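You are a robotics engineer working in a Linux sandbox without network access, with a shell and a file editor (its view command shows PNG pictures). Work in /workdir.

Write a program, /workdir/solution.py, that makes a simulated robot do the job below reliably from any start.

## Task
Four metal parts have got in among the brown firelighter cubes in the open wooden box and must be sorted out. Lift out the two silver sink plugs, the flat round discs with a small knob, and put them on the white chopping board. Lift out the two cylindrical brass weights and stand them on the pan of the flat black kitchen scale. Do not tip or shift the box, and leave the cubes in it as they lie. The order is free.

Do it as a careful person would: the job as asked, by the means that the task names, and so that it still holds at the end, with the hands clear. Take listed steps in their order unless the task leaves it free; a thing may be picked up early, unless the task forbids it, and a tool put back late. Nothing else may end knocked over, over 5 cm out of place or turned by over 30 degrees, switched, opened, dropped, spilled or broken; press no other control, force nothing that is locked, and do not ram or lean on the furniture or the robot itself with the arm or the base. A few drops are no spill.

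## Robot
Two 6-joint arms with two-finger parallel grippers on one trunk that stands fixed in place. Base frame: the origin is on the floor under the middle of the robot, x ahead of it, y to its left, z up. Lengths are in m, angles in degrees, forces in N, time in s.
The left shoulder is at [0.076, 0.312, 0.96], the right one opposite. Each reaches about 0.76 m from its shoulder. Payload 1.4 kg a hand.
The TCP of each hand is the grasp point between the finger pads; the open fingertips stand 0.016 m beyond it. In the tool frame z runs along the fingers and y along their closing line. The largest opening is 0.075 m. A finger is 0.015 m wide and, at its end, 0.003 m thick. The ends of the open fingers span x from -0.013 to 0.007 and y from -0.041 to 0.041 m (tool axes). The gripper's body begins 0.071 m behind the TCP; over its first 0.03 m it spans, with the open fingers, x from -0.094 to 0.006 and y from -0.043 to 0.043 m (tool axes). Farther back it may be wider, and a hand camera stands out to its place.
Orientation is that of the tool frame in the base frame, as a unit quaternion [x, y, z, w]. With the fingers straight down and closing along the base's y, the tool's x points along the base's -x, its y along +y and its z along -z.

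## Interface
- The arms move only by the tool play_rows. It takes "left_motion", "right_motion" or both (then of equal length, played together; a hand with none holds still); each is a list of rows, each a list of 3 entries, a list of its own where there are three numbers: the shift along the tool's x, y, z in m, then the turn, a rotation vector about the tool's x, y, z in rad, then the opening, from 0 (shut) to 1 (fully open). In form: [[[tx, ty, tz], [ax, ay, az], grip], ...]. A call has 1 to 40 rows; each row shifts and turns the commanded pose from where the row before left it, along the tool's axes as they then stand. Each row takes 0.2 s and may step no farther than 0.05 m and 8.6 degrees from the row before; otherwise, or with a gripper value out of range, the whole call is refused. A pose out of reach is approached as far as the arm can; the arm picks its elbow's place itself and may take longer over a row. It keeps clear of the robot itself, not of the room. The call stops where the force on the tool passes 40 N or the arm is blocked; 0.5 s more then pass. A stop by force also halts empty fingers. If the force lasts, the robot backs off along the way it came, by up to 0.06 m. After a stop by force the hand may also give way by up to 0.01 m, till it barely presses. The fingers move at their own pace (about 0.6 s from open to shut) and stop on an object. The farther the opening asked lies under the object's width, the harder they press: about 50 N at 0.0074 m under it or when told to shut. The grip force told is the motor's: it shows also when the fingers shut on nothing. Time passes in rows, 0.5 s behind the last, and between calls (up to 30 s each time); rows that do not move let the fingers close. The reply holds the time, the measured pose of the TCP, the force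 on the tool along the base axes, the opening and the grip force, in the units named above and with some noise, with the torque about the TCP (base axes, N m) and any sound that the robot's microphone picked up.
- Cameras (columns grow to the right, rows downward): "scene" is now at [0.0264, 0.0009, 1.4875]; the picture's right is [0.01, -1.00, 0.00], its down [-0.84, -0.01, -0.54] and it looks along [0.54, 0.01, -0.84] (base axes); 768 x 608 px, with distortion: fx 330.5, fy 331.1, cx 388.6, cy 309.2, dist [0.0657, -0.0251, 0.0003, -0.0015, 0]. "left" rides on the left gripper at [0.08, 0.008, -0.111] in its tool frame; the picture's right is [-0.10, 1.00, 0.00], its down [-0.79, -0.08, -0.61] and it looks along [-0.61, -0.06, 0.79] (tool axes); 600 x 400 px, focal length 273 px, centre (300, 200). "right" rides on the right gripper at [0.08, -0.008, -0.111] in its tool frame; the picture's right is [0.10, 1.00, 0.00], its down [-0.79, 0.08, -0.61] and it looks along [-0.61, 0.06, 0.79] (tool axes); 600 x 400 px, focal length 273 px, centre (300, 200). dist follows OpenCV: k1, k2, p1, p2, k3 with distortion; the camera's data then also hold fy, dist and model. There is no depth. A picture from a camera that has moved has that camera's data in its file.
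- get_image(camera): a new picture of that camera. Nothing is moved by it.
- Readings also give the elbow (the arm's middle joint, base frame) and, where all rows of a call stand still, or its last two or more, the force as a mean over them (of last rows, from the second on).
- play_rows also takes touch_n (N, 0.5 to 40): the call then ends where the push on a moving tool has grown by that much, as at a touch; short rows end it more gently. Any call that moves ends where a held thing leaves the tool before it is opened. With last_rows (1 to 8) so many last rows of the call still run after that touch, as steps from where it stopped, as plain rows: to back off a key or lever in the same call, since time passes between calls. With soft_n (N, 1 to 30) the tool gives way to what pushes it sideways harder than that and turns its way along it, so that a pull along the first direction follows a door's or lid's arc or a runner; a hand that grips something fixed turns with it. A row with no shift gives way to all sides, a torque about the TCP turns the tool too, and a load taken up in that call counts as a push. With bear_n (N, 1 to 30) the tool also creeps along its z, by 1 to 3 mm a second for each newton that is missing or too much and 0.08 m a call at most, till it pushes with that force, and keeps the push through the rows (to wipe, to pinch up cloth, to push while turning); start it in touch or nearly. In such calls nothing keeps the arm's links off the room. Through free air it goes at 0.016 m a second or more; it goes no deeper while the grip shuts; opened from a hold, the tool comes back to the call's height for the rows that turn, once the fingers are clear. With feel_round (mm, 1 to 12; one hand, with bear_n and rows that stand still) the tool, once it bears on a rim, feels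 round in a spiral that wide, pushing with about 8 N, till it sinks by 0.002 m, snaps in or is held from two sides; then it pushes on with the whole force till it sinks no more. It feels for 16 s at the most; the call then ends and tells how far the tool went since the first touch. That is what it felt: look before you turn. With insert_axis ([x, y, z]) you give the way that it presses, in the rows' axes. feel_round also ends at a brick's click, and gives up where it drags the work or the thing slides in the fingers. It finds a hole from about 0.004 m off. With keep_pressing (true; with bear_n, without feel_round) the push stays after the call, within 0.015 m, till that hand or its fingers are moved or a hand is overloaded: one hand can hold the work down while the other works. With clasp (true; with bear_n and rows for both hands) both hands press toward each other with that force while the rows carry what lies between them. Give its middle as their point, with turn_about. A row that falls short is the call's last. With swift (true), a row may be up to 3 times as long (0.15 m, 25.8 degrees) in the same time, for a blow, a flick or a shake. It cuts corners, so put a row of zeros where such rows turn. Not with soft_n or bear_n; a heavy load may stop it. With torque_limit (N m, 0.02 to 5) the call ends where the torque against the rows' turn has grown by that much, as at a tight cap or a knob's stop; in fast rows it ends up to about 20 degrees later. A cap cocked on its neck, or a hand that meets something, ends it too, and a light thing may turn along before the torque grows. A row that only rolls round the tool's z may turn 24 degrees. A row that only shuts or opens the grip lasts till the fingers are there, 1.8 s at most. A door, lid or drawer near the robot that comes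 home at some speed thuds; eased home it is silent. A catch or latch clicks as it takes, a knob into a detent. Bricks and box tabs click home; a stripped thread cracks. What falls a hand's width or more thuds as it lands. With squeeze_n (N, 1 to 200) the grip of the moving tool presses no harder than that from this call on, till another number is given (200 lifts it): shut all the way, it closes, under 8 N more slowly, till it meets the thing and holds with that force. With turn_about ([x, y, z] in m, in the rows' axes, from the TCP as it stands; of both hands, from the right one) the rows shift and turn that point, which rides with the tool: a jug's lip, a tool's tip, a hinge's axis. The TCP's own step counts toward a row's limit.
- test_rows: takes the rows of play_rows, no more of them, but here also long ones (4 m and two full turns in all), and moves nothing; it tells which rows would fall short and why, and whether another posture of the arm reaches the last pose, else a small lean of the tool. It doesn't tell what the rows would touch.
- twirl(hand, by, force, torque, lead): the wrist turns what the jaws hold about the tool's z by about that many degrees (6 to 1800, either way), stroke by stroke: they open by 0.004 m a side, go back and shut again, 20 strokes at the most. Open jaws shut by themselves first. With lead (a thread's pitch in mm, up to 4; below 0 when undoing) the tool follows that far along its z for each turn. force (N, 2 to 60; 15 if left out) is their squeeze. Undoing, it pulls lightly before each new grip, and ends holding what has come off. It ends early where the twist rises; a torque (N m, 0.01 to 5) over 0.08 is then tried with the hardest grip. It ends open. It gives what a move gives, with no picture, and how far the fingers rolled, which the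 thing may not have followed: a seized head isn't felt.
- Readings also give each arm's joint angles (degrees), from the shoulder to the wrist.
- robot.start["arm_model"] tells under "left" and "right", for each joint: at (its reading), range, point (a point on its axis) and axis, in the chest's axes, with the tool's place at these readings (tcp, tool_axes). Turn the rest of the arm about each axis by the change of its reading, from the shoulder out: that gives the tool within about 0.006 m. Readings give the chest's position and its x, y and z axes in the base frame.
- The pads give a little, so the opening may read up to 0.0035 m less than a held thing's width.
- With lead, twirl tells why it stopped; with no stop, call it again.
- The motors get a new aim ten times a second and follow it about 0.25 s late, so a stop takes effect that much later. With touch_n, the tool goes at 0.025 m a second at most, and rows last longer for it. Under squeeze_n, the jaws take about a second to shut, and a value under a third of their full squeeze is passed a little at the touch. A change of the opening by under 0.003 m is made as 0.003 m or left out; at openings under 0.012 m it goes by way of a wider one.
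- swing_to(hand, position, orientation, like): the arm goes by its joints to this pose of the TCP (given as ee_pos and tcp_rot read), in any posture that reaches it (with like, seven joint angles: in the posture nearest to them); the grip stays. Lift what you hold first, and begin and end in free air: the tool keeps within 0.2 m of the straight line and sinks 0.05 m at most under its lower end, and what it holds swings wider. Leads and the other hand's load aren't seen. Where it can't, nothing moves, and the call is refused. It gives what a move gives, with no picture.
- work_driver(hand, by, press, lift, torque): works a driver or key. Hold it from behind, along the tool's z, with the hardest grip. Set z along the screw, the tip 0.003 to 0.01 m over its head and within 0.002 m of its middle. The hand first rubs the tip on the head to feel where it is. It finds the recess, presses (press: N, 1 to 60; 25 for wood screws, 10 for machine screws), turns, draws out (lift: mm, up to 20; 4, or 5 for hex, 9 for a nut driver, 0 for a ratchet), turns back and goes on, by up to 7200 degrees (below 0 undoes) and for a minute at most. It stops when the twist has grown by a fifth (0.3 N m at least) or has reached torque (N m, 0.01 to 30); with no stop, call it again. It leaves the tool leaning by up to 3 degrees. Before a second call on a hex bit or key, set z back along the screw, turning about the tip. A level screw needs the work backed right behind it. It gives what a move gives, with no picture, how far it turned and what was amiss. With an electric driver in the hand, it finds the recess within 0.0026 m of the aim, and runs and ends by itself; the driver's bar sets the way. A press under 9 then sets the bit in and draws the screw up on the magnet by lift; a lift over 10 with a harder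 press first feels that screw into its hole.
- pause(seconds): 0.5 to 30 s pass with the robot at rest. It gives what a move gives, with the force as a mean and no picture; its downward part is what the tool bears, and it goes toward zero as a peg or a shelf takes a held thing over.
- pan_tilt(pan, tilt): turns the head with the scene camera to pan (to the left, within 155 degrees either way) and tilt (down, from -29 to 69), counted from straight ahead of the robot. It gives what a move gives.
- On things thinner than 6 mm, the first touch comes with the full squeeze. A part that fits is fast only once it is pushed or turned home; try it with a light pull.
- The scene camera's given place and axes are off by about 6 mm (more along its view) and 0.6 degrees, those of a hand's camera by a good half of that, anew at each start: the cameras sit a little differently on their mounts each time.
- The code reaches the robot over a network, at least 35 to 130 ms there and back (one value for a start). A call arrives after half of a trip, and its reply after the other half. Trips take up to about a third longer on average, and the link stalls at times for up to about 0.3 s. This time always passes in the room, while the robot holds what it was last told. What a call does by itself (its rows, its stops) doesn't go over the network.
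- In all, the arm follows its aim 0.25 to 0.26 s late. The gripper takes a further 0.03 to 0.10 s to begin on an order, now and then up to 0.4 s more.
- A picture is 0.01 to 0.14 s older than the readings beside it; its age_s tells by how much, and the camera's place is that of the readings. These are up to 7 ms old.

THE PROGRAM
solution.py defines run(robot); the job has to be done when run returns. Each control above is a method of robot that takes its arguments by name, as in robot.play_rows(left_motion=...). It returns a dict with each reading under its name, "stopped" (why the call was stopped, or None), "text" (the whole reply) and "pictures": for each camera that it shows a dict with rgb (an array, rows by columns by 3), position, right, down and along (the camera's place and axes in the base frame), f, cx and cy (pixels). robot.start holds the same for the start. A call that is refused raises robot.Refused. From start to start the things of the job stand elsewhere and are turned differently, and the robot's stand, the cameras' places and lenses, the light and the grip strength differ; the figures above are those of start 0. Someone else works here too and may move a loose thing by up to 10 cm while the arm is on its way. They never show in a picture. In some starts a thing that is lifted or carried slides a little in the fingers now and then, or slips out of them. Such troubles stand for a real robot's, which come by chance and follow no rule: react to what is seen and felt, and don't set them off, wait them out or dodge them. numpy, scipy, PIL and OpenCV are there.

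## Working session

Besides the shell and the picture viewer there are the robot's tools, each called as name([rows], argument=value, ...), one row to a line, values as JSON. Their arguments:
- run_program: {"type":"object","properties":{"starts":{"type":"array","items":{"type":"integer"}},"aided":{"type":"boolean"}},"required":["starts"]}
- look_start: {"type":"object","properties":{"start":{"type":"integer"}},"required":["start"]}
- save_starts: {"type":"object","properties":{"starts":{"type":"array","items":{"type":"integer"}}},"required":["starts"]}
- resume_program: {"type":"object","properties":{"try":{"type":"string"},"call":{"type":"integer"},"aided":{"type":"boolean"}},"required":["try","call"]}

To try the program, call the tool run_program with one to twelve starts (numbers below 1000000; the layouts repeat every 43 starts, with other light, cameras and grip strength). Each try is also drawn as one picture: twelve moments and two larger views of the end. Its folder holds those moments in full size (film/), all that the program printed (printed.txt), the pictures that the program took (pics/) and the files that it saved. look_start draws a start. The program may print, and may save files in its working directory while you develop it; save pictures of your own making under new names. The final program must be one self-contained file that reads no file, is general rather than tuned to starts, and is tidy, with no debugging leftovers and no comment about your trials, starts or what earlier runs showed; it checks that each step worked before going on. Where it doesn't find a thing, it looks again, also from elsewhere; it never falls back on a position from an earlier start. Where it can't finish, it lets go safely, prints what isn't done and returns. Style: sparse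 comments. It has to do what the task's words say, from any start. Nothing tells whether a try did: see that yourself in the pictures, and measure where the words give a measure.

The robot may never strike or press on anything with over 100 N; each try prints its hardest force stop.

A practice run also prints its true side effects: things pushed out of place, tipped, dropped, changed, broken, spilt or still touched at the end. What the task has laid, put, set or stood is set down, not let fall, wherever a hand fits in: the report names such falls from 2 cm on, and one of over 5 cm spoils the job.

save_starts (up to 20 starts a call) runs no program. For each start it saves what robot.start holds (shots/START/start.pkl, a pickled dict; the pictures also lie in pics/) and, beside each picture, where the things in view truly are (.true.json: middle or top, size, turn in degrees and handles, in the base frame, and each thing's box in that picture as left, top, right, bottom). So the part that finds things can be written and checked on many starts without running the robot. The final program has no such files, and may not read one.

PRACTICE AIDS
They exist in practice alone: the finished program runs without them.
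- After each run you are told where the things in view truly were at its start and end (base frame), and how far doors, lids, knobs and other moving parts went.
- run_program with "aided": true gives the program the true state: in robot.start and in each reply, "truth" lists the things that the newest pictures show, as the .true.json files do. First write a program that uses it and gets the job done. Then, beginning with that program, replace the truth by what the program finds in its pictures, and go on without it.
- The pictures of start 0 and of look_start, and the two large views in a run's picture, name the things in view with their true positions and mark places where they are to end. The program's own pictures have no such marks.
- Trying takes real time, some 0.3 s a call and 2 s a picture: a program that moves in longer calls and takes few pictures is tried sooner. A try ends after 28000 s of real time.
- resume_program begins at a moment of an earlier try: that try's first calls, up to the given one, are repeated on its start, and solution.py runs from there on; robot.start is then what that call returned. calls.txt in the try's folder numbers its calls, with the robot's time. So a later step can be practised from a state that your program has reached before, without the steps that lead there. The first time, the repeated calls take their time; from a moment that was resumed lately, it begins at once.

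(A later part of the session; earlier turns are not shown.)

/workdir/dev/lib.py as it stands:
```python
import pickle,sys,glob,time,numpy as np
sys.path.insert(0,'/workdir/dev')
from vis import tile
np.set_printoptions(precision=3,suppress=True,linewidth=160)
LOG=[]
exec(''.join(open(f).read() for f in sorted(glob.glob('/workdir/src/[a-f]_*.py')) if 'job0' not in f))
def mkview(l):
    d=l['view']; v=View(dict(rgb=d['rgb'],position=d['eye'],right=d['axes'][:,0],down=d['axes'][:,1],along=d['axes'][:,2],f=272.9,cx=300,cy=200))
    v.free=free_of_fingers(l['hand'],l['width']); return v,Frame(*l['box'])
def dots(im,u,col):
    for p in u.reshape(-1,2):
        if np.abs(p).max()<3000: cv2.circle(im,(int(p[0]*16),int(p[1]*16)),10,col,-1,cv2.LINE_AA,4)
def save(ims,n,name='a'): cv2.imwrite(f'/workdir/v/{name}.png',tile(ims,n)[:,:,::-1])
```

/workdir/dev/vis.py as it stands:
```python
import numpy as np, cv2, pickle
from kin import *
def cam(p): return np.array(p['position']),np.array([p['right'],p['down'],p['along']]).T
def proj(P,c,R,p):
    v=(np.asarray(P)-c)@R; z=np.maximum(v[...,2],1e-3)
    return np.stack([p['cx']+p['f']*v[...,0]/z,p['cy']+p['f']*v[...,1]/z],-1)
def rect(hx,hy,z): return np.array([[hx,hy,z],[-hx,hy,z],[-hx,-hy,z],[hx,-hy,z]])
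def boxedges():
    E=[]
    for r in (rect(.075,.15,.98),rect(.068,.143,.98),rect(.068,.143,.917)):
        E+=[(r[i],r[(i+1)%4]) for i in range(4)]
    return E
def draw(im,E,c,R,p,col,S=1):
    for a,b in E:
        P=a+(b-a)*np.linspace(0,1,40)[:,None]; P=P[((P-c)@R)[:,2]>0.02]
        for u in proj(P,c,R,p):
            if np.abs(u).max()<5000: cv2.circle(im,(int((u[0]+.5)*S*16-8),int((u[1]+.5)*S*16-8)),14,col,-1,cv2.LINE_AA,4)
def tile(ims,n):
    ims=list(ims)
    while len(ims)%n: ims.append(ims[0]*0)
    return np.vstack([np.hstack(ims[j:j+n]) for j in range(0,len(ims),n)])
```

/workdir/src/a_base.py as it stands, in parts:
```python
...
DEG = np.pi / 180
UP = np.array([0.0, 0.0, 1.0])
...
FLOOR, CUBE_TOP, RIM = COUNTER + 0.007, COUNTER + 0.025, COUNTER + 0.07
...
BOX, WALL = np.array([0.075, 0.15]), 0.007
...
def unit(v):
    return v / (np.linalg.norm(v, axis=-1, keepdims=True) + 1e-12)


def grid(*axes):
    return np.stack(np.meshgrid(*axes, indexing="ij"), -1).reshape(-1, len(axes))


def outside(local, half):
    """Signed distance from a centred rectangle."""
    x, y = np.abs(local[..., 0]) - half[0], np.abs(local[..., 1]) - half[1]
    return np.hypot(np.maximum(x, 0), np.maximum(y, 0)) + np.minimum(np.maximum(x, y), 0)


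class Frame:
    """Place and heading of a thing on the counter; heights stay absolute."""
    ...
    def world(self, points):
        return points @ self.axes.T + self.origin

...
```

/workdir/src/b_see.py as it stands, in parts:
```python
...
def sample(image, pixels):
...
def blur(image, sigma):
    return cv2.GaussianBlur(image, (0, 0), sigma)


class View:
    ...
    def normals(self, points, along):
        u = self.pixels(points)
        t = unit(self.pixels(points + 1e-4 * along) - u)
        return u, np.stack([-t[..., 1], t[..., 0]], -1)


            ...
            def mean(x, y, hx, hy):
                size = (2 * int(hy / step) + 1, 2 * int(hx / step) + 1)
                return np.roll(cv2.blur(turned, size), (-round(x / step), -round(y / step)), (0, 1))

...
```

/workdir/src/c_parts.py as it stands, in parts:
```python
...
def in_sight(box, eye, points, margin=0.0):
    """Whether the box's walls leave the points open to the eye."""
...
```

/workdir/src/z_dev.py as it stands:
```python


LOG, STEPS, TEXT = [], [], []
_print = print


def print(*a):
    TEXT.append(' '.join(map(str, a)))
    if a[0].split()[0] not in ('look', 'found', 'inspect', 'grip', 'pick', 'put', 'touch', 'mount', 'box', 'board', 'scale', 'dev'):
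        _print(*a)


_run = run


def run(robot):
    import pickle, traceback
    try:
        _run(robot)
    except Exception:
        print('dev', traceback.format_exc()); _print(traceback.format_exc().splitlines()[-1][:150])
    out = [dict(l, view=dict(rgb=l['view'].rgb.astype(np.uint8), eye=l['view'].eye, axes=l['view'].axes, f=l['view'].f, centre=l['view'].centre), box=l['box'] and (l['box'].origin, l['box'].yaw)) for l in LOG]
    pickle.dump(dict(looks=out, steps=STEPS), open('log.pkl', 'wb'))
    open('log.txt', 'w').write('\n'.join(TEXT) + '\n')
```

run_program(starts=[13,14,15,16,17,20,21,23], aided=true)

```text
start 13: the program ran to its end; ended at 330 s after 249 calls; force stops 0; side effects: sink drain1 plug tipped; weight200 tipped; weight100 tipped; sink drain1 plug was dropped, not set down; weight200 was dropped, not set down; sink drain2 plug was dropped, not set down; picture: runs/021_start13/film.png
truly, at the start (base frame, m): plug middle [0.47, 0.294, 0.93], turned 90.0 degrees; chopping board top [0.61, -0.178, 0.919], turned 110.0 degrees; plug middle [0.51, 0.098, 0.93], turned 90.0 degrees; two hundred gram weight middle [0.49, 0.166, 0.94], turned 90.0 degrees; kitchen scale pan top [0.68, 0.178, 0.928], turned 180.0 degrees; hundred gram weight middle [0.49, 0.226, 0.935], turned 90.0 degrees; chopping board middle [0.61, -0.178, 0.914], turned 107.0 degrees; firelighter cube middle [0.535, 0.296, 0.926], turned 90.0 degrees; kindling box middle [0.49, 0.196, 0.945], turned -180.0 degrees; island chest top drawer middle [0.61, -0.116, 0.785], slid to 0.0 (shut 0.0, open 0.44); firelighter cube middle [0.535, 0.226, 0.926], turned 90.0 degrees; island chest second drawer middle [0.61, -0.116, 0.655], slid to 0.0 (shut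 0.0, open 0.44); kitchen scale tare button middle [0.625, 0.282, 0.929], slid to -0.0 (shut 0.0, open 0.002)
truly, at the end (base frame, m): plug middle [0.483, -0.169, 0.936], turned -37.0 degrees; chopping board top [0.61, -0.178, 0.919], turned 110.0 degrees; plug middle [0.531, -0.079, 0.932], turned 62.0 degrees; two hundred gram weight middle [0.664, -0.013, 0.925], turned 100.0 degrees; kitchen scale pan top [0.68, 0.178, 0.928], turned -180.0 degrees; firelighter cube middle [0.535, 0.296, 0.926], turned 90.0 degrees; kindling box middle [0.489, 0.196, 0.945], turned 180.0 degrees; firelighter cube middle [0.444, 0.166, 0.926], turned 90.0 degrees; firelighter cube middle [0.535, 0.226, 0.926], turned 90.0 degrees; kitchen scale tare button middle [0.625, 0.282, 0.929], slid to -0.0 (shut 0.0, open 0.002)
truly, parts that move: island chest top drawer slides from 0 (shut) to 440 (open) mm: 0 at the start, 0 to 0 on the way, 0 at the end; island chest second drawer slides from 0 (shut) to 440 (open) mm: 0 at the start, 0 to 0 on the way, 0 at the end; kitchen scale tare button slides from 0 (shut) to 2 (open) mm: -0 at the start, -0 to -0 on the way, -0 at the end

start 14: the program ran to its end; ended at 328 s after 249 calls; force stops 0; side effects: weight100 tipped; firelighter1 was pushed out of place; weight200 was dropped, not set down; sink drain2 plug was dropped, not set down; sink drain1 plug was dropped, not set down; weight100 was dropped, not set down; picture: runs/021_start14/film.png
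truly, at the start (base frame, m): plug middle [0.412, 0.178, 0.93], turned 90.0 degrees; chopping board top [0.714, -0.228, 0.919], turned 88.0 degrees; plug middle [0.452, -0.018, 0.93], turned 90.0 degrees; two hundred gram weight middle [0.432, 0.05, 0.94], turned 90.0 degrees; kitchen scale pan top [0.622, 0.062, 0.928], turned 180.0 degrees; hundred gram weight middle [0.432, 0.11, 0.935], turned 90.0 degrees; firelighter cube middle [0.477, 0.18, 0.926], turned 90.0 degrees; kindling box middle [0.432, 0.08, 0.945], turned -180.0 degrees; firelighter cube middle [0.477, 0.11, 0.926], turned 90.0 degrees; firelighter cube middle [0.387, 0.05, 0.926], turned 90.0 degrees; kitchen scale tare button middle [0.567, 0.166, 0.929], slid to -0.0 (shut 0.0, open 0.002); kitchen scale middle [0.622, 0.08, 0.919], turned 180.0 degrees; island chest top drawer middle [0.66, -0.166, 0.785], slid to 0.0 (shut 0.0, open 0.44); chopping board middle [0.714, -0.228, 0.914], turned 85.0 degrees; island chest second drawer middle [0.66, -0.166, 0.655], slid to 0.0 (shut 0.0, open 0.44)
truly, at the end (base frame, m): plug middle [0.642, -0.157, 0.932], turned 18.0 degrees; chopping board top [0.714, -0.228, 0.919], turned 88.0 degrees; plug middle [0.552, -0.134, 0.932], turned 104.0 degrees; two hundred gram weight middle [0.444, 0.054, 0.94], turned 91.0 degrees; kitchen scale pan top [0.622, 0.062, 0.928], turned 180.0 degrees; hundred gram weight middle [0.461, 0.133, 0.929], turned 113.0 degrees; firelighter cube middle [0.475, 0.203, 0.926], turned 113.0 degrees; firelighter cube middle [0.483, 0.169, 0.926], turned 69.0 degrees; kindling box middle [0.433, 0.08, 0.945], turned 180.0 degrees; kitchen scale tare button middle [0.567, 0.166, 0.929], slid to -0.0 (shut 0.0,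 open 0.002); firelighter cube middle [0.387, 0.05, 0.926], turned 90.0 degrees
truly, parts that move: kitchen scale tare button slides from 0 (shut) to 2 (open) mm: -0 at the start, -0 to -0 on the way, -0 at the end; island chest top drawer slides from 0 (shut) to 440 (open) mm: 0 at the start, 0 to 0 on the way, 0 at the end; island chest second drawer slides from 0 (shut) to 440 (open) mm: 0 at the start, 0 to 0 on the way, 0 at the end

start 15: the program ran to its end; ended at 330 s after 249 calls; force stops 0; side effects: sink drain1 plug tipped; weight200 tipped; weight100 tipped; sink drain2 plug was dropped, not set down; weight200 was dropped, not set down; sink drain1 plug was dropped, not set down; picture: runs/021_start15/film.png
truly, at the start (base frame, m): plug middle [0.47, 0.229, 0.93], turned 90.0 degrees; chopping board top [0.664, -0.221, 0.919], turned 113.0 degrees; plug middle [0.51, 0.033, 0.93], turned 90.0 degrees; two hundred gram weight middle [0.49, 0.101, 0.94], turned 90.0 degrees; kitchen scale pan top [0.68, 0.113, 0.928], turned -180.0 degrees; hundred gram weight middle [0.49, 0.161, 0.935], turned 90.0 degrees; firelighter cube middle [0.535, 0.231, 0.926], turned 90.0 degrees; firelighter cube middle [0.445, 0.101, 0.926], turned 90.0 degrees; kindling box middle [0.49, 0.131, 0.945], turned -180.0 degrees; firelighter cube middle [0.535, 0.161, 0.926], turned 90.0 degrees; kitchen scale tare button middle [0.625, 0.217, 0.929], slid to -0.0 (shut 0.0, open 0.002); kitchen scale middle [0.68, 0.131, 0.919], turned -180.0 degrees
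truly, at the end (base frame, m): plug middle [0.542, 0.094, 0.949], turned 94.0 degrees; chopping board top [0.664, -0.221, 0.919], turned 113.0 degrees; plug middle [0.613, -0.131, 0.932], turned 99.0 degrees; kitchen scale pan top [0.68, 0.113, 0.928], turned -180.0 degrees; hundred gram weight middle [0.699, -0.062, 0.922], turned -72.0 degrees; firelighter cube middle [0.535, 0.231, 0.926], turned 90.0 degrees; kindling box middle [0.489, 0.131, 0.945], turned 180.0 degrees; firelighter cube middle [0.444, 0.101, 0.926], turned 90.0 degrees; firelighter cube middle [0.534, 0.161, 0.926], turned 90.0 degrees; kitchen scale tare button middle [0.625, 0.217, 0.929], slid to -0.0 (shut 0.0, open 0.002)
truly, parts that move: kitchen scale tare button slides from 0 (shut) to 2 (open) mm: -0 at the start, -0 to -0 on the way, -0 at the end; island chest top drawer slides from 0 (shut) to 440 (open) mm: 0 at the start, 0 to 0 on the way, 0 at the end

start 16: the program ran to its end; ended at 318 s after 244 calls; force stops 0; side effects: sink drain2 plug tipped; weight100 tipped; sink drain1 plug was dropped, not set down; sink drain2 plug was dropped, not set down; weight100 was dropped, not set down; weight200 was dropped, not set down; picture: runs/021_start16/film.png
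truly, at the start (base frame, m): plug middle [0.397, 0.228, 0.93], turned 90.0 degrees; chopping board top [0.505, -0.245, 0.919], turned 99.0 degrees; plug middle [0.437, 0.032, 0.93], turned 90.0 degrees; two hundred gram weight middle [0.417, 0.1, 0.94], turned 90.0 degrees; kitchen scale pan top [0.607, 0.112, 0.928], turned -180.0 degrees; hundred gram weight middle [0.417, 0.16, 0.935], turned 90.0 degrees; firelighter cube middle [0.462, 0.23, 0.926], turned 90.0 degrees; kindling box middle [0.417, 0.13, 0.945], turned -180.0 degrees; firelighter cube middle [0.462, 0.16, 0.926], turned 90.0 degrees; firelighter cube middle [0.372, 0.1, 0.926], turned 90.0 degrees; kitchen scale tare button middle [0.552, 0.216, 0.929], slid to -0.0 (shut 0.0, open 0.002); kitchen scale middle [0.607, 0.13, 0.919], turned -180.0 degrees; chopping board middle [0.505, -0.245, 0.914], turned 96.0 degrees
truly, at the end (base frame, m): plug middle [0.55, -0.07, 0.923], turned -177.0 degrees; chopping board top [0.505, -0.245, 0.919], turned 99.0 degrees; plug middle [0.43, -0.11, 0.927], turned -68.0 degrees; two hundred gram weight middle [0.467, 0.1, 0.94], turned 99.0 degrees; kitchen scale pan top [0.607, 0.112, 0.928], turned 180.0 degrees; hundred gram weight middle [0.647, 0.077, 0.94], turned -12.0 degrees; firelighter cube middle [0.462, 0.23, 0.926], turned 90.0 degrees; chopping board middle [0.505, -0.245, 0.914], turned 96.0 degrees; firelighter cube middle [0.462, 0.16, 0.926], turned 90.0 degrees; kindling box middle [0.418, 0.13, 0.945], turned -180.0 degrees; firelighter cube middle [0.372, 0.1, 0.926], turned 90.0 degrees; kitchen scale tare button middle [0.552, 0.216, 0.929], slid to -0.0 (shut 0.0, open 0.002)
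truly, parts that move: kitchen scale tare button slides from 0 (shut) to 2 (open) mm: -0 at the start, -0 to -0 on the way, -0 at the end; island chest top drawer slides from 0 (shut) to 440 (open) mm: 0 at the start, 0 to 0 on the way, 0 at the end

start 17: the program ran to its end; ended at 322 s after 254 calls; force stops 0; side effects: weight100 tipped; weight200 was dropped, not set down; sink drain2 plug was dropped, not set down; sink drain1 plug was dropped, not set down; weight100 was dropped, not set down; plug was let fall 10 cm into its place; picture: runs/021_start17/film.png
truly, at the start (base frame, m): plug middle [0.47, 0.238, 0.93], turned 90.0 degrees; chopping board top [0.752, -0.206, 0.919], turned 5.0 degrees; plug middle [0.51, 0.042, 0.93], turned 90.0 degrees; two hundred gram weight middle [0.49, 0.11, 0.94], turned 90.0 degrees; kitchen scale pan top [0.68, 0.122, 0.928], turned -180.0 degrees; hundred gram weight middle [0.49, 0.17, 0.935], turned 90.0 degrees; firelighter cube middle [0.535, 0.24, 0.926], turned 90.0 degrees; kindling box middle [0.49, 0.14, 0.945], turned -180.0 degrees; firelighter cube middle [0.535, 0.17, 0.926], turned 90.0 degrees; kitchen scale tare button middle [0.625, 0.226, 0.929], slid to -0.0 (shut 0.0, open 0.002); kitchen scale middle [0.68, 0.14, 0.919], turned -180.0 degrees
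truly, at the end (base frame, m): plug middle [0.486, 0.219, 0.93], turned 70.0 degrees; chopping board top [0.752, -0.206, 0.919], turned 4.0 degrees; plug middle [0.673, -0.086, 0.932], turned 108.0 degrees; two hundred gram weight middle [0.503, 0.108, 0.94], turned 89.0 degrees; kitchen scale pan top [0.68, 0.122, 0.928], turned -180.0 degrees; hundred gram weight middle [0.536, 0.113, 0.929], turned -109.0 degrees; firelighter cube middle [0.535, 0.264, 0.926], turned 70.0 degrees; firelighter cube middle [0.537, 0.211, 0.926], turned 99.0 degrees; kindling box middle [0.49, 0.14, 0.945], turned 180.0 degrees; firelighter cube middle [0.445, 0.11, 0.926], turned 90.0 degrees; kitchen scale tare button middle [0.625, 0.226, 0.929], slid to -0.0 (shut 0.0, open 0.002)
truly, parts that move: kitchen scale tare button slides from 0 (shut) to 2 (open) mm: -0 at the start, -0 to -0 on the way, -0 at the end; island chest top drawer slides from 0 (shut) to 440 (open) mm: 0 at the start, 0 to 0 on the way, 0 at the end

start 20: the program ran to its end; ended at 321 s after 240 calls; force stops 0; side effects: sink drain1 plug tipped; weight200 tipped; sink drain2 plug was dropped, not set down; weight100 was dropped, not set down; sink drain1 plug was dropped, not set down; weight200 was dropped, not set down; picture: runs/021_start20/film.png
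truly, at the start (base frame, m): plug middle [0.47, 0.281, 0.93], turned 90.0 degrees; chopping board top [0.694, -0.183, 0.919], turned 101.0 degrees; plug middle [0.51, 0.085, 0.93], turned 90.0 degrees; two hundred gram weight middle [0.49, 0.153, 0.94], turned 90.0 degrees; kitchen scale pan top [0.68, 0.165, 0.928], turned -180.0 degrees; hundred gram weight middle [0.49, 0.213, 0.935], turned 90.0 degrees; firelighter cube middle [0.445, 0.153, 0.926], turned 90.0 degrees; kindling box middle [0.49, 0.183, 0.945], turned -180.0 degrees; firelighter cube middle [0.535, 0.283, 0.926], turned 90.0 degrees; firelighter cube middle [0.535, 0.213, 0.926], turned 90.0 degrees; kitchen scale tare button middle [0.625, 0.269, 0.929], slid to -0.0 (shut 0.0, open 0.002); kitchen scale middle [0.68, 0.183, 0.919], turned -180.0 degrees
truly, at the end (base frame, m): plug middle [0.68, 0.003, 0.927], turned -117.0 degrees; chopping board top [0.694, -0.183, 0.919], turned 101.0 degrees; plug middle [0.585, -0.11, 0.932], turned 72.0 degrees; two hundred gram weight middle [0.535, 0.124, 0.932], turned 51.0 degrees; kitchen scale pan top [0.68, 0.165, 0.928], turned -180.0 degrees; firelighter cube middle [0.535, 0.283, 0.926], turned 90.0 degrees; kindling box middle [0.49, 0.183, 0.945], turned -180.0 degrees; firelighter cube middle [0.445, 0.153, 0.926], turned 90.0 degrees; firelighter cube middle [0.535, 0.213, 0.926], turned 90.0 degrees; kitchen scale tare button middle [0.625, 0.269, 0.929], slid to -0.0 (shut 0.0, open 0.002)
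truly, parts that move: kitchen scale tare button slides from 0 (shut) to 2 (open) mm: -0 at the start, -0 to -0 on the way, -0 at the end; island chest top drawer slides from 0 (shut) to 440 (open) mm: 0 at the start, 0 to 0 on the way, 0 at the end

start 21: the program ran to its end; ended at 283 s after 213 calls; force stops 0; side effects: sink drain2 plug tipped; weight200 tipped; weight100 tipped; sink drain2 plug was dropped, not set down; weight100 was dropped, not set down; weight200 was dropped, not set down; picture: runs/021_start21/film.png
truly, at the start (base frame, m): plug middle [0.456, 0.228, 0.93], turned 90.0 degrees; chopping board top [0.642, -0.163, 0.919], turned -86.0 degrees; plug middle [0.496, 0.032, 0.93], turned 90.0 degrees; two hundred gram weight middle [0.476, 0.1, 0.94], turned 90.0 degrees; kitchen scale pan top [0.666, 0.112, 0.928], turned 180.0 degrees; hundred gram weight middle [0.476, 0.16, 0.935], turned 90.0 degrees; firelighter cube middle [0.431, 0.1, 0.926], turned 90.0 degrees; kindling box middle [0.476, 0.13, 0.945], turned -180.0 degrees; firelighter cube middle [0.521, 0.23, 0.926], turned 90.0 degrees; firelighter cube middle [0.521, 0.16, 0.926], turned 90.0 degrees; kitchen scale tare button middle [0.611, 0.216, 0.929], slid to -0.0 (shut 0.0, open 0.002); chopping board middle [0.642, -0.163, 0.914], turned -89.0 degrees; kitchen scale middle [0.666, 0.13, 0.919], turned 180.0 degrees; island chest top drawer middle [0.66, -0.116, 0.785], slid to 0.0 (shut 0.0, open 0.44)
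truly, at the end (base frame, m): plug middle [0.45, 0.228, 0.93], turned 88.0 degrees; chopping board top [0.642, -0.163, 0.919], turned -86.0 degrees; plug middle [0.492, 0.052, 0.934], turned -107.0 degrees; kitchen scale pan top [0.666, 0.112, 0.928], turned -180.0 degrees; hundred gram weight middle [0.656, 0.149, 0.94], turned -116.0 degrees; kindling box middle [0.464, 0.129, 0.945], turned 178.0 degrees; firelighter cube middle [0.423, 0.1, 0.926], turned 89.0 degrees; firelighter cube middle [0.516, 0.228, 0.926], turned 89.0 degrees; firelighter cube middle [0.514, 0.158, 0.926], turned 88.0 degrees; kitchen scale tare button middle [0.611, 0.216, 0.929], slid to -0.0 (shut 0.0, open 0.002); kitchen scale middle [0.666, 0.13, 0.919], turned -180.0 degrees
truly, parts that move: kitchen scale tare button slides from 0 (shut) to 2 (open) mm: -0 at the start, -0 to -0 on the way, -0 at the end; island chest top drawer slides from 0 (shut) to 440 (open) mm: 0 at the start, 0 to 0 on the way, 0 at the end
TypeError: cannot unpack non-iterable numpy.float64 object

start 23: the program ran to its end; ended at 317 s after 240 calls; force stops 0; side effects: weight100 tipped; weight200 was dropped, not set down; sink drain1 plug was dropped, not set down; sink drain2 plug was dropped, not set down; weight100 was dropped, not set down; plug was let fall 11 cm into its place; picture: runs/021_start23/film.png
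truly, at the start (base frame, m): plug middle [0.52, 0.312, 0.93], turned 90.0 degrees; chopping board top [0.725, -0.101, 0.919], turned 90.0 degrees; plug middle [0.56, 0.116, 0.93], turned 90.0 degrees; two hundred gram weight middle [0.54, 0.184, 0.94], turned 90.0 degrees; kitchen scale pan top [0.73, 0.196, 0.928], turned 180.0 degrees; hundred gram weight middle [0.54, 0.244, 0.935], turned 90.0 degrees; kindling box middle [0.54, 0.214, 0.945], turned -180.0 degrees; firelighter cube middle [0.585, 0.314, 0.926], turned 90.0 degrees; firelighter cube middle [0.585, 0.244, 0.926], turned 90.0 degrees; kitchen scale tare button middle [0.675, 0.3, 0.929], slid to -0.0 (shut 0.0, open 0.002); chopping board middle [0.725, -0.101, 0.914], turned 87.0 degrees; kitchen scale middle [0.73, 0.214, 0.919], turned 180.0 degrees; island chest top drawer middle [0.66, 0.034, 0.785], slid to 0.0 (shut 0.0, open 0.44)
truly, at the end (base frame, m): plug middle [0.707, 0.04, 0.93], turned -168.0 degrees; chopping board top [0.725, -0.101, 0.919], turned 90.0 degrees; plug middle [0.619, -0.007, 0.932], turned 85.0 degrees; kitchen scale pan top [0.73, 0.196, 0.928], turned -180.0 degrees; hundred gram weight middle [0.545, 0.173, 0.929], turned 61.0 degrees; firelighter cube middle [0.585, 0.314, 0.926], turned 90.0 degrees; firelighter cube middle [0.494, 0.184, 0.926], turned 90.0 degrees; kindling box middle [0.539, 0.214, 0.945], turned 180.0 degrees; firelighter cube middle [0.594, 0.244, 0.926], turned 90.0 degrees
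truly, parts that move: kitchen scale tare button slides from 0 (shut) to 2 (open) mm: -0 at the start, -0 to -0 on the way, -0 at the end; island chest top drawer slides from 0 (shut) to 440 (open) mm: 0 at the start, 0 to 0 on the way, 0 at the end; island chest second drawer slides from 0 (shut) to 440 (open) mm: 0 at the start, 0 to 0 on the way, 0 at the end; island chest third drawer slides from 0 (shut) to 440 (open) mm: 0 at the start, 0 to 0 on the way, 0 at the end
```

```bash
cd /workdir; cat > dev/t26.py <<'EOF'
from lib import *
ims=[]
for r in sys.argv[1:]:
    L=pickle.load(open(f'/workdir/runs/{r}/log.pkl','rb'))['looks']
    S=[l for l in L if l['hand']=='scene'][1:]
    for a,b in zip(S,S[1:]):
        A,B=(np.log(blur(l['view']['rgb'].astype(np.float32),1.0)+20) for l in (a,b))
        d=np.abs(A-B).max(2)
        ims.append(np.vstack([b['view']['rgb'][220:440,170:570],np.dstack([np.clip(d*400,0,255).astype(np.uint8)]*3)[220:440,170:570]]))
save(ims,4,'a')
EOF
python dev/t26.py 021_start13 021_start15 021_start16
```

```text
(no output)
```

View /workdir/v/a.png

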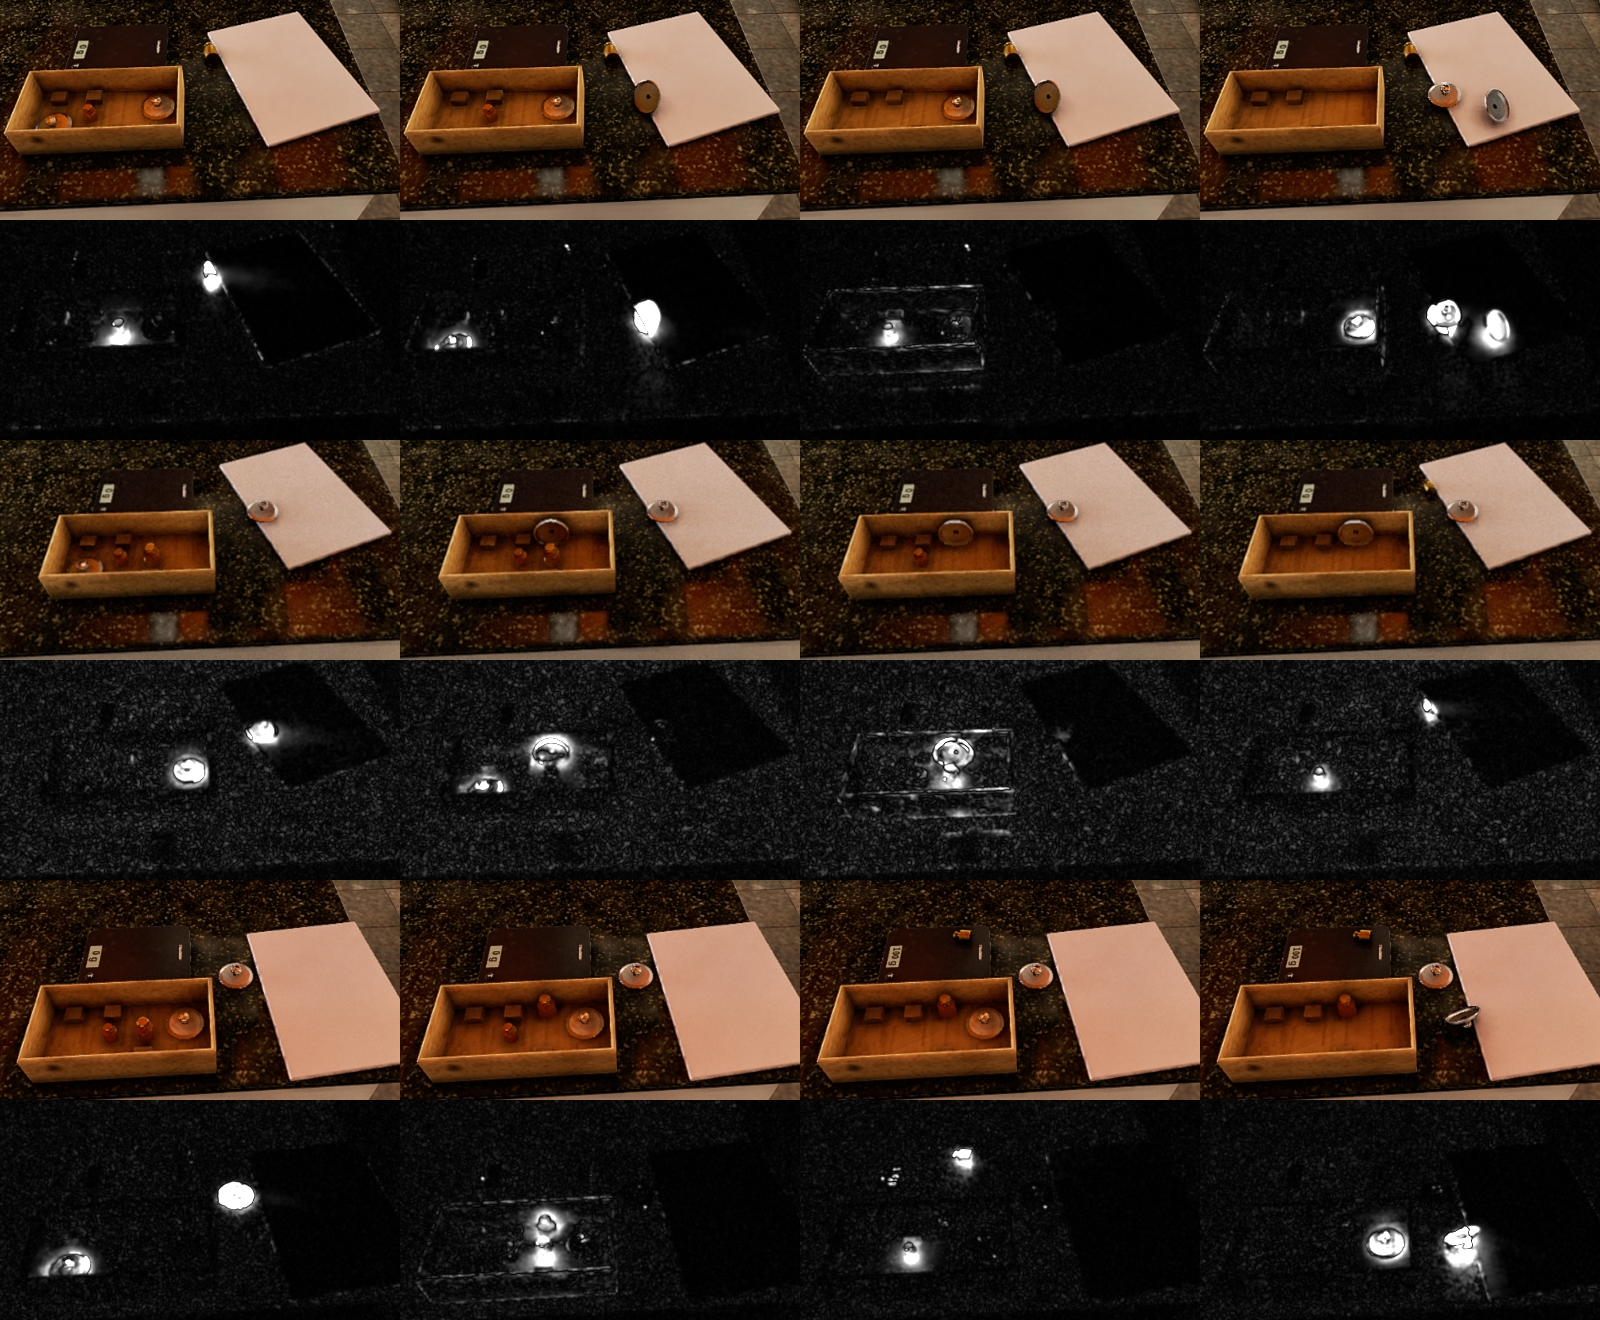

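```bash
cd /workdir; cat > dev/m1.py <<'EOF'
from lib import *
from functools import lru_cache
import re
P=dict(soft=0.04,stem=1,crease=1,far=1,blur=0.9,prior=0.3,off=14)
def profile(kind):
    if kind is PLUG: return [(0.0335,0.0030,0.006,24),(0.005,0.008,0.0195,0),(0.0096,0.0215,0.0245,14)]
    return [(kind.radius-0.0002,0.0005,kind.shoulder-0.0005,16),(0.36*kind.radius,kind.shoulder,kind.knob_low,0),(kind.knob-0.0004,kind.knob_low+0.002,kind.height-0.0015,14)]
@lru_cache
def outline2(kind,key=None):
    rows=[];tags=[]
    pr=profile(kind)
    for i,(r,lo,hi,n) in enumerate(pr):
        for z,s in ((lo,-1),(hi,1)):
            for a in (np.arange(n)+0.5)*2*np.pi/max(n,1):
                rows.append([r*np.cos(a),r*np.sin(a),z,-np.sin(a),np.cos(a),0]); tags.append((i,s,np.cos(a)>0))
        m=int((hi-lo)/0.004) if (i!=1 or P['stem']) else 0
        for z in lo+(hi-lo)*(np.arange(m)+0.5)/max(m,1):
            for s in (-1,1): rows.append([0,s*r,z,0,0,1]); tags.append((i,0,0))
    rows=np.array(rows); tags=np.array(tags)
    e=np.arange(-90,91,5)*DEG
    ray=np.c_[np.cos(e),0*e,np.sin(e)]
    pts=rows[None,:,None,:3]+ray[:,None,None]*np.arange(0.001,0.08,0.001)[:,None]
    rr=np.hypot(pts[...,0],pts[...,1]); z=pts[...,2]
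    hid=np.any([(rr<r-0.0002)&(z>lo+0.0002)&(z<hi-0.0002) for r,lo,hi,_ in pr],(0,3))
    vis=(~hid).astype(float)
    crease=(tags[:,1]*np.sign(e)[:,None]>0)&(tags[:,2]>0)
    thin=(tags[:,0]==2)|(kind is PLUG)
    vis[crease&thin]*=P['crease']*0
    if kind is not PLUG: vis[(tags[:,0]==0)&(tags[:,1]==1)&(tags[:,2]==0)&(e[:,None]>0)]*=P['far']
    return rows,vis/vis.sum(1,keepdims=True)
def tensor2(view):
    key=(P['blur'],P['off'])
    if getattr(view,'key',None)!=key:
        colour=np.log(blur(view.rgb,P['blur'])+P['off'])
        gx,gy=(cv2.Sobel(colour,-1,*d)/8 for d in ((1,0),(0,1)))
        view.t2=blur(np.dstack([(gx*gx).sum(2),(gx*gy).sum(2),(gy*gy).sum(2)]),0.7); view.key=key
    return view.t2
def evidence2(view,box,kind,feet,ups):
    shape,vis=outline2(kind,tuple(P.values()))
    ray=unit(view.eye-feet); sin=(ray*ups).sum(1)
    toward=unit(ray-sin[:,None]*ups)
    axes=np.stack([toward,np.cross(ups,toward),ups],1)
    points=feet[:,None]+shape[:,:3]@axes
    u,n=view.normals(points,shape[:,3:]@axes)
    xx,xy,yy=np.moveaxis(sample(tensor2(view),u),-1,0)
    across=np.maximum(xx*n[...,0]**2+2*xy*n[...,0]*n[...,1]+yy*n[...,1]**2,0)
    across,along=np.sqrt(across),np.sqrt(np.maximum(xx+yy-across,0))
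    weight=sample(view.free,u)*in_sight(box,view.eye,points,0.002)*vis[np.round(np.arcsin(sin.clip(-1,1))/(5*DEG)).astype(int)+18]
    weight*=np.minimum(1,0.2/np.linalg.norm(view.eye-feet,axis=1))[:,None]
    return (weight*(across-along)/(across+along+P['soft'])).sum(1),weight.sum(1)
def match2(views,box,kind,feet,ups=UP):
    ups=np.broadcast_to(ups,feet.shape)
    t,w=np.sum([evidence2(v,box,kind,feet,ups) for v in views],0)
    return t/(w+P['prior'])
def data():
    """(views, box, present {kind name: feet}, vacated)"""
    out=[]
    for d in sorted(glob.glob('/workdir/runs/018_*'))+['/workdir/runs/015_start31']:
        if d.endswith('start1'): continue
        L=pickle.load(open(d+'/log.pkl','rb'))['looks']
        H=[(i,l) for i,l in enumerate(L) if l['hand']!='scene' and 'held' not in l and 'near' not in l]
        S=[(i,l) for i,l in enumerate(L) if l['hand']=='scene' and l['parts'][0][1] is not None]
        box=Frame(*H[0][1]['box']); kinds=[PLUG,PLUG,HEAVY,LIGHT]
        if not S: continue
        first=[f for _,f in S[0][1]['parts']]
        out.append(('survey',d[-12:],[mkview(l)[0] for _,l in H[:6]],box,list(zip(kinds,first)),[]))
        for i,l in H[6:]:
            if l['width']<0.07: continue
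            prev=[s for j,s in S if j<i]; now=[f for _,f in prev[-1]['parts']] if prev else first
            pres=[(k,f) for k,f in zip(kinds,now) if outside(box.local(f),BOX)<0]
            vac=[(k,f) for k,f in zip(kinds,first) if all(np.linalg.norm(f-g)>0.02 for _,g in pres)]
            nxt=[s for j,s in S if j>i][1:2]
            if not nxt: continue
            tgt=[(k,f) for (k,f),(_,g) in zip(zip(kinds,now),nxt[0]['parts']) if np.linalg.norm(f-g)>0.02]
            out.append(('inspect',d[-12:],[mkview(l)[0]],box,tgt,vac))
    return out
def local(fn,views,box,kind,foot,reach,step):
    g=np.arange(-reach,reach+1e-6,step); feet=foot+grid(g,g,[0]); v=fn(views,box,kind,feet); return v.max(),feet[v.argmax()]
def evaluate(D,fn,name):
    T={};F={};ST={};SF={}
    for tag,run,views,box,pres,vac in D:
        if tag=='inspect':
            for k,f in pres: T.setdefault(k.name,[]).append(local(fn,views,box,k,f,0.004,0.001)[0])
            for k0,f in vac:
                for k in ([PLUG] if k0 is PLUG else [HEAVY,LIGHT]): F.setdefault(k.name,[]).append(local(fn,views,box,k,f,0.012,0.0015)[0])
        else:
            xs,ys=(np.arange(-h,h,0.003) for h in BOX-WALL-0.012); feet=box.world(grid(xs,ys,[FLOOR]))
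            for k in (PLUG,HEAVY,LIGHT):
                v=fn(views,box,k,feet)
                for k2,f in pres:
                    if k2 is k: ST.setdefault(k.name,[]).append(local(fn,views,box,k,f,0.003,0.001)[0])
                    v[np.linalg.norm(feet-f,axis=1)<(k.radius+k2.radius-0.004 if k2 is not k else 0.015)]=0
                SF.setdefault(k.name,[]).append(v.max())
    s=name
    for k in T: s+=f' | {k[:5]} T {np.min(T[k]):.2f}/{np.mean(T[k]):.2f} F {np.mean(F[k]):.2f}/{np.max(F[k]):.2f} ST {np.min(ST[k]):.2f}/{np.mean(ST[k]):.2f} SF {np.mean(SF[k]):.2f}/{np.max(SF[k]):.2f}'
    print(s,flush=True)
if __name__=='__main__':
    D=data(); print(len(D)); t=time.time()
    evaluate(D,match,'old     '); print(time.time()-t)
    base=dict(P)
    for ch in ({},{'stem':0},{'far':0},{'soft':0.02},{'soft':0.01},{'blur':0.6,'soft':0.03},{'blur':1.3,'soft':0.02}):
        P.update(base); P.update(ch); evaluate(D,match2,str(ch).ljust(8))
EOF
python dev/m1.py
```

```text
59
old      | small T 0.21/0.25 F 0.06/0.13 ST 0.20/0.27 SF 0.10/0.12 | large T 0.15/0.24 F 0.06/0.13 ST 0.27/0.31 SF 0.09/0.12 | plug T 0.20/0.32 F 0.08/0.14 ST 0.24/0.35 SF 0.15/0.18
9.120375156402588
{}       | small T 0.20/0.23 F 0.06/0.11 ST 0.18/0.25 SF 0.10/0.11 | large T 0.17/0.24 F 0.06/0.13 ST 0.26/0.30 SF 0.09/0.12 | plug T 0.20/0.31 F 0.08/0.14 ST 0.22/0.33 SF 0.14/0.17
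{'stem': 0} | small T 0.19/0.24 F 0.07/0.13 ST 0.19/0.26 SF 0.10/0.12 | large T 0.16/0.24 F 0.07/0.14 ST 0.27/0.31 SF 0.10/0.13 | plug T 0.22/0.32 F 0.08/0.15 ST 0.24/0.35 SF 0.16/0.18
{'far': 0} | small T 0.21/0.24 F 0.06/0.14 ST 0.19/0.26 SF 0.10/0.12 | large T 0.15/0.24 F 0.06/0.13 ST 0.27/0.30 SF 0.09/0.11 | plug T 0.20/0.31 F 0.08/0.14 ST 0.22/0.33 SF 0.14/0.17
{'soft': 0.02} | small T 0.22/0.25 F 0.07/0.14 ST 0.20/0.27 SF 0.11/0.13 | large T 0.18/0.25 F 0.07/0.15 ST 0.28/0.32 SF 0.10/0.14 | plug T 0.21/0.33 F 0.09/0.16 ST 0.23/0.34 SF 0.15/0.19
{'soft': 0.01} | small T 0.23/0.26 F 0.08/0.16 ST 0.21/0.28 SF 0.11/0.14 | large T 0.19/0.26 F 0.07/0.16 ST 0.30/0.33 SF 0.10/0.14 | plug T 0.22/0.34 F 0.09/0.17 ST 0.24/0.36 SF 0.16/0.20
{'blur': 0.6, 'soft': 0.03} | small T 0.22/0.24 F 0.06/0.12 ST 0.20/0.27 SF 0.10/0.12 | large T 0.19/0.25 F 0.06/0.14 ST 0.28/0.31 SF 0.09/0.12 | plug T 0.20/0.31 F 0.08/0.14 ST 0.22/0.33 SF 0.14/0.18
{'blur': 1.3, 'soft': 0.02} | small T 0.20/0.25 F 0.07/0.14 ST 0.19/0.26 SF 0.11/0.13 | large T 0.16/0.25 F 0.07/0.14 ST 0.28/0.31 SF 0.10/0.14 | plug T 0.21/0.33 F 0.09/0.17 ST 0.23/0.34 SF 0.16/0.20
```

```bash
cd /workdir; wc -l src/*; cat src/mk.sh; cat src/a_base.py
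```

```text
  158 src/a_base.py
  255 src/b_see.py
  110 src/c_parts.py
  223 src/d_arm.py
  196 src/e_plan.py
  146 src/f_job.py
    5 src/mk.sh
   24 src/z_dev.py
 1117 total
#!/bin/bash
cd /workdir/src
if [ "$1" = final ]; then cat [a-f]_*.py | grep -v '# DEV$' > ../solution.py
else cat [a-f]_*.py z_dev.py > ../solution.py; fi
cd ..; python -c "import solution"
"""Sorts two sink plugs and two brass weights out of a box of firelighters.

The head camera finds the box, the board and the scale. The box also serves as the
target on which each hand camera calibrates its arm and finds the parts.
"""
from dataclasses import dataclass
from functools import partial

import cv2
import numpy as np
from scipy.spatial.transform import Rotation

DEG = np.pi / 180
UP = np.array([0.0, 0.0, 1.0])

COUNTER = 0.91
FLOOR, CUBE_TOP, RIM = COUNTER + 0.007, COUNTER + 0.025, COUNTER + 0.07
BOARD_TOP, SCALE_TOP = COUNTER + 0.009, COUNTER + 0.018
BOX, WALL = np.array([0.075, 0.15]), 0.007
BOARD, SCALE = np.array([0.125, 0.175]), np.array([0.085, 0.11])
PAN, PAN_MIDDLE = np.array([0.073, 0.07]), np.array([0.0, 0.018, 0.0])


@dataclass(frozen=True)
class Kind:
    name: str
    goal: str
    radius: float
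    shoulder: float
    knob: float
    knob_low: float
    height: float
    grips: tuple  # height of the pads' middle, width there, cost
    slack: float  # how far it may lean as it is set down


PLUG = Kind("plug", "board", 0.034, 0.008, 0.010, 0.0195, 0.026, ((0.018, 0.020, 0), (0.0232, 0.020, 3)), 20 * DEG)
HEAVY = Kind("large weight", "scale", 0.0155, 0.029, 0.0098, 0.0375, 0.045, ((0.016, 0.031, 0), (0.025, 0.031, 1.5), (0.044, 0.0196, 4)), 12 * DEG)
LIGHT = Kind("small weight", "scale", 0.012, 0.0225, 0.0077, 0.030, 0.036, ((0.0145, 0.024, 0), (0.0195, 0.024, 1.5), (0.037, 0.0154, 4)), 12 * DEG)


@dataclass(eq=False)
class Part:
    kind: Kind
    foot: np.ndarray = None
    failures: int = 0


class Trouble(Exception):
    """A step did not work as planned."""


# ---------------------------------------------------------------- geometry

def about(axis, angle):
    i, j = (axis + 1) % 3, (axis + 2) % 3
    R = np.zeros(np.shape(angle) + (3, 3))
    R[..., axis, axis] = 1
    R[..., i, i] = R[..., j, j] = np.cos(angle)
    R[..., j, i], R[..., i, j] = np.sin(angle), -np.sin(angle)
    return R


rx, ry, rz = (partial(about, axis) for axis in range(3))


def rot(vector):
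    return cv2.Rodrigues(np.asarray(vector, float))[0]


def rotvec(matrix):
    return Rotation.from_matrix(matrix).as_rotvec()


def unit(v):
    return v / (np.linalg.norm(v, axis=-1, keepdims=True) + 1e-12)


def grid(*axes):
    return np.stack(np.meshgrid(*axes, indexing="ij"), -1).reshape(-1, len(axes))


def outside(local, half):
    """Signed distance from a centred rectangle."""
    x, y = np.abs(local[..., 0]) - half[0], np.abs(local[..., 1]) - half[1]
    return np.hypot(np.maximum(x, 0), np.maximum(y, 0)) + np.minimum(np.maximum(x, y), 0)


class Frame:
    """Place and heading of a thing on the counter; heights stay absolute."""

    def __init__(self, xy, yaw):
        self.origin, self.yaw, self.axes = np.array([xy[0], xy[1], 0.0]), yaw, rz(yaw)

    def world(self, points):
        return points @ self.axes.T + self.origin

    def local(self, points):
        return (points - self.origin) @ self.axes

    def shift_from(self, other):
        return np.linalg.norm(self.origin - other.origin) + 0.15 * abs(np.sin(self.yaw - other.yaw))


# ---------------------------------------------------------------- kinematics

SIDE = {"left": 1, "right": -1}
UPPER, FORE, FORE_BEND = 0.264, np.hypot(0.245, 0.06), np.arctan2(0.06, 0.245)
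SHOULDER, WRIST, TCP = 0.02, 0.074, np.array([0.044, 0.0, 0.1663])
LEVEL = ry(90 * DEG)
LOWEST = np.array([-140, -80, 28, -83, 8, -112]) * DEG
HIGHEST = np.array([140, 110, 165, 83, 172, 112]) * DEG


def arm_base(hand):
    return np.array([0.06, 0.3 * SIDE[hand], 0.96])


def tool(heading, tilt, roll=0.0):
    """Tool axes for fingers tilted from straight down toward a heading."""
    return rz(heading) @ ry(np.pi / 2 - tilt) @ rx(roll) @ LEVEL


def forward(hand, q):
    s = SIDE[hand]
    R = rz(-s * q[0])
    p = arm_base(hand) + SHOULDER * R[:, 0]
    for angle, link in ((q[1], (0, 0, UPPER)), (q[2] - np.pi / 2, (0.245, 0, 0.06)), (q[3], (WRIST, 0, 0))):
        R = R @ ry(angle)
        p = p + R @ link
    R = R @ rz(s * (q[4] - np.pi / 2)) @ rx(-s * q[5]) @ LEVEL
    return p + R @ TCP, R


def inverse(hand, p, R):
    """Joint angles for poses; the elbow comes out straight for those too far."""
    s = SIDE[hand]
    w = p - R @ TCP - arm_base(hand)
    swing = np.arctan2(w[..., 1], w[..., 0])
    M = rz(-swing) @ R
    yaw, pitch = np.arcsin(M[..., 1, 2].clip(-1, 1)), np.arctan2(-M[..., 2, 2], M[..., 0, 2])
    N = rz(-yaw) @ ry(-pitch) @ M
    u = np.hypot(w[..., 0], w[..., 1]) - SHOULDER - WRIST * np.cos(pitch)
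    v = w[..., 2] + WRIST * np.sin(pitch)
    d = np.hypot(u, v).clip(0.05, UPPER + FORE - 1e-6)
    lift = np.arctan2(u, v) - np.arccos((UPPER**2 + d * d - FORE**2) / (2 * UPPER * d))
    elbow = np.pi + FORE_BEND - np.arccos((UPPER**2 + FORE**2 - d * d) / (2 * UPPER * FORE))
    return np.stack([-s * swing, lift, elbow, pitch - lift - elbow + np.pi / 2,
                     np.pi / 2 + s * yaw, -s * np.arctan2(N[..., 2, 1], N[..., 1, 1])], -1)


def camera_mount(hand):
    s = SIDE[hand]
    right, along = unit(np.array([-0.0978 * s, 0.9952, 0])), np.array([-0.6091, -0.0598 * s, 0.7908])
    along = unit(along - right * (right @ along))
    return np.array([0.0804, 0.0079 * s, -0.1108 - 0.0004 * s]), np.array([right, np.cross(along, right), along]).T
```

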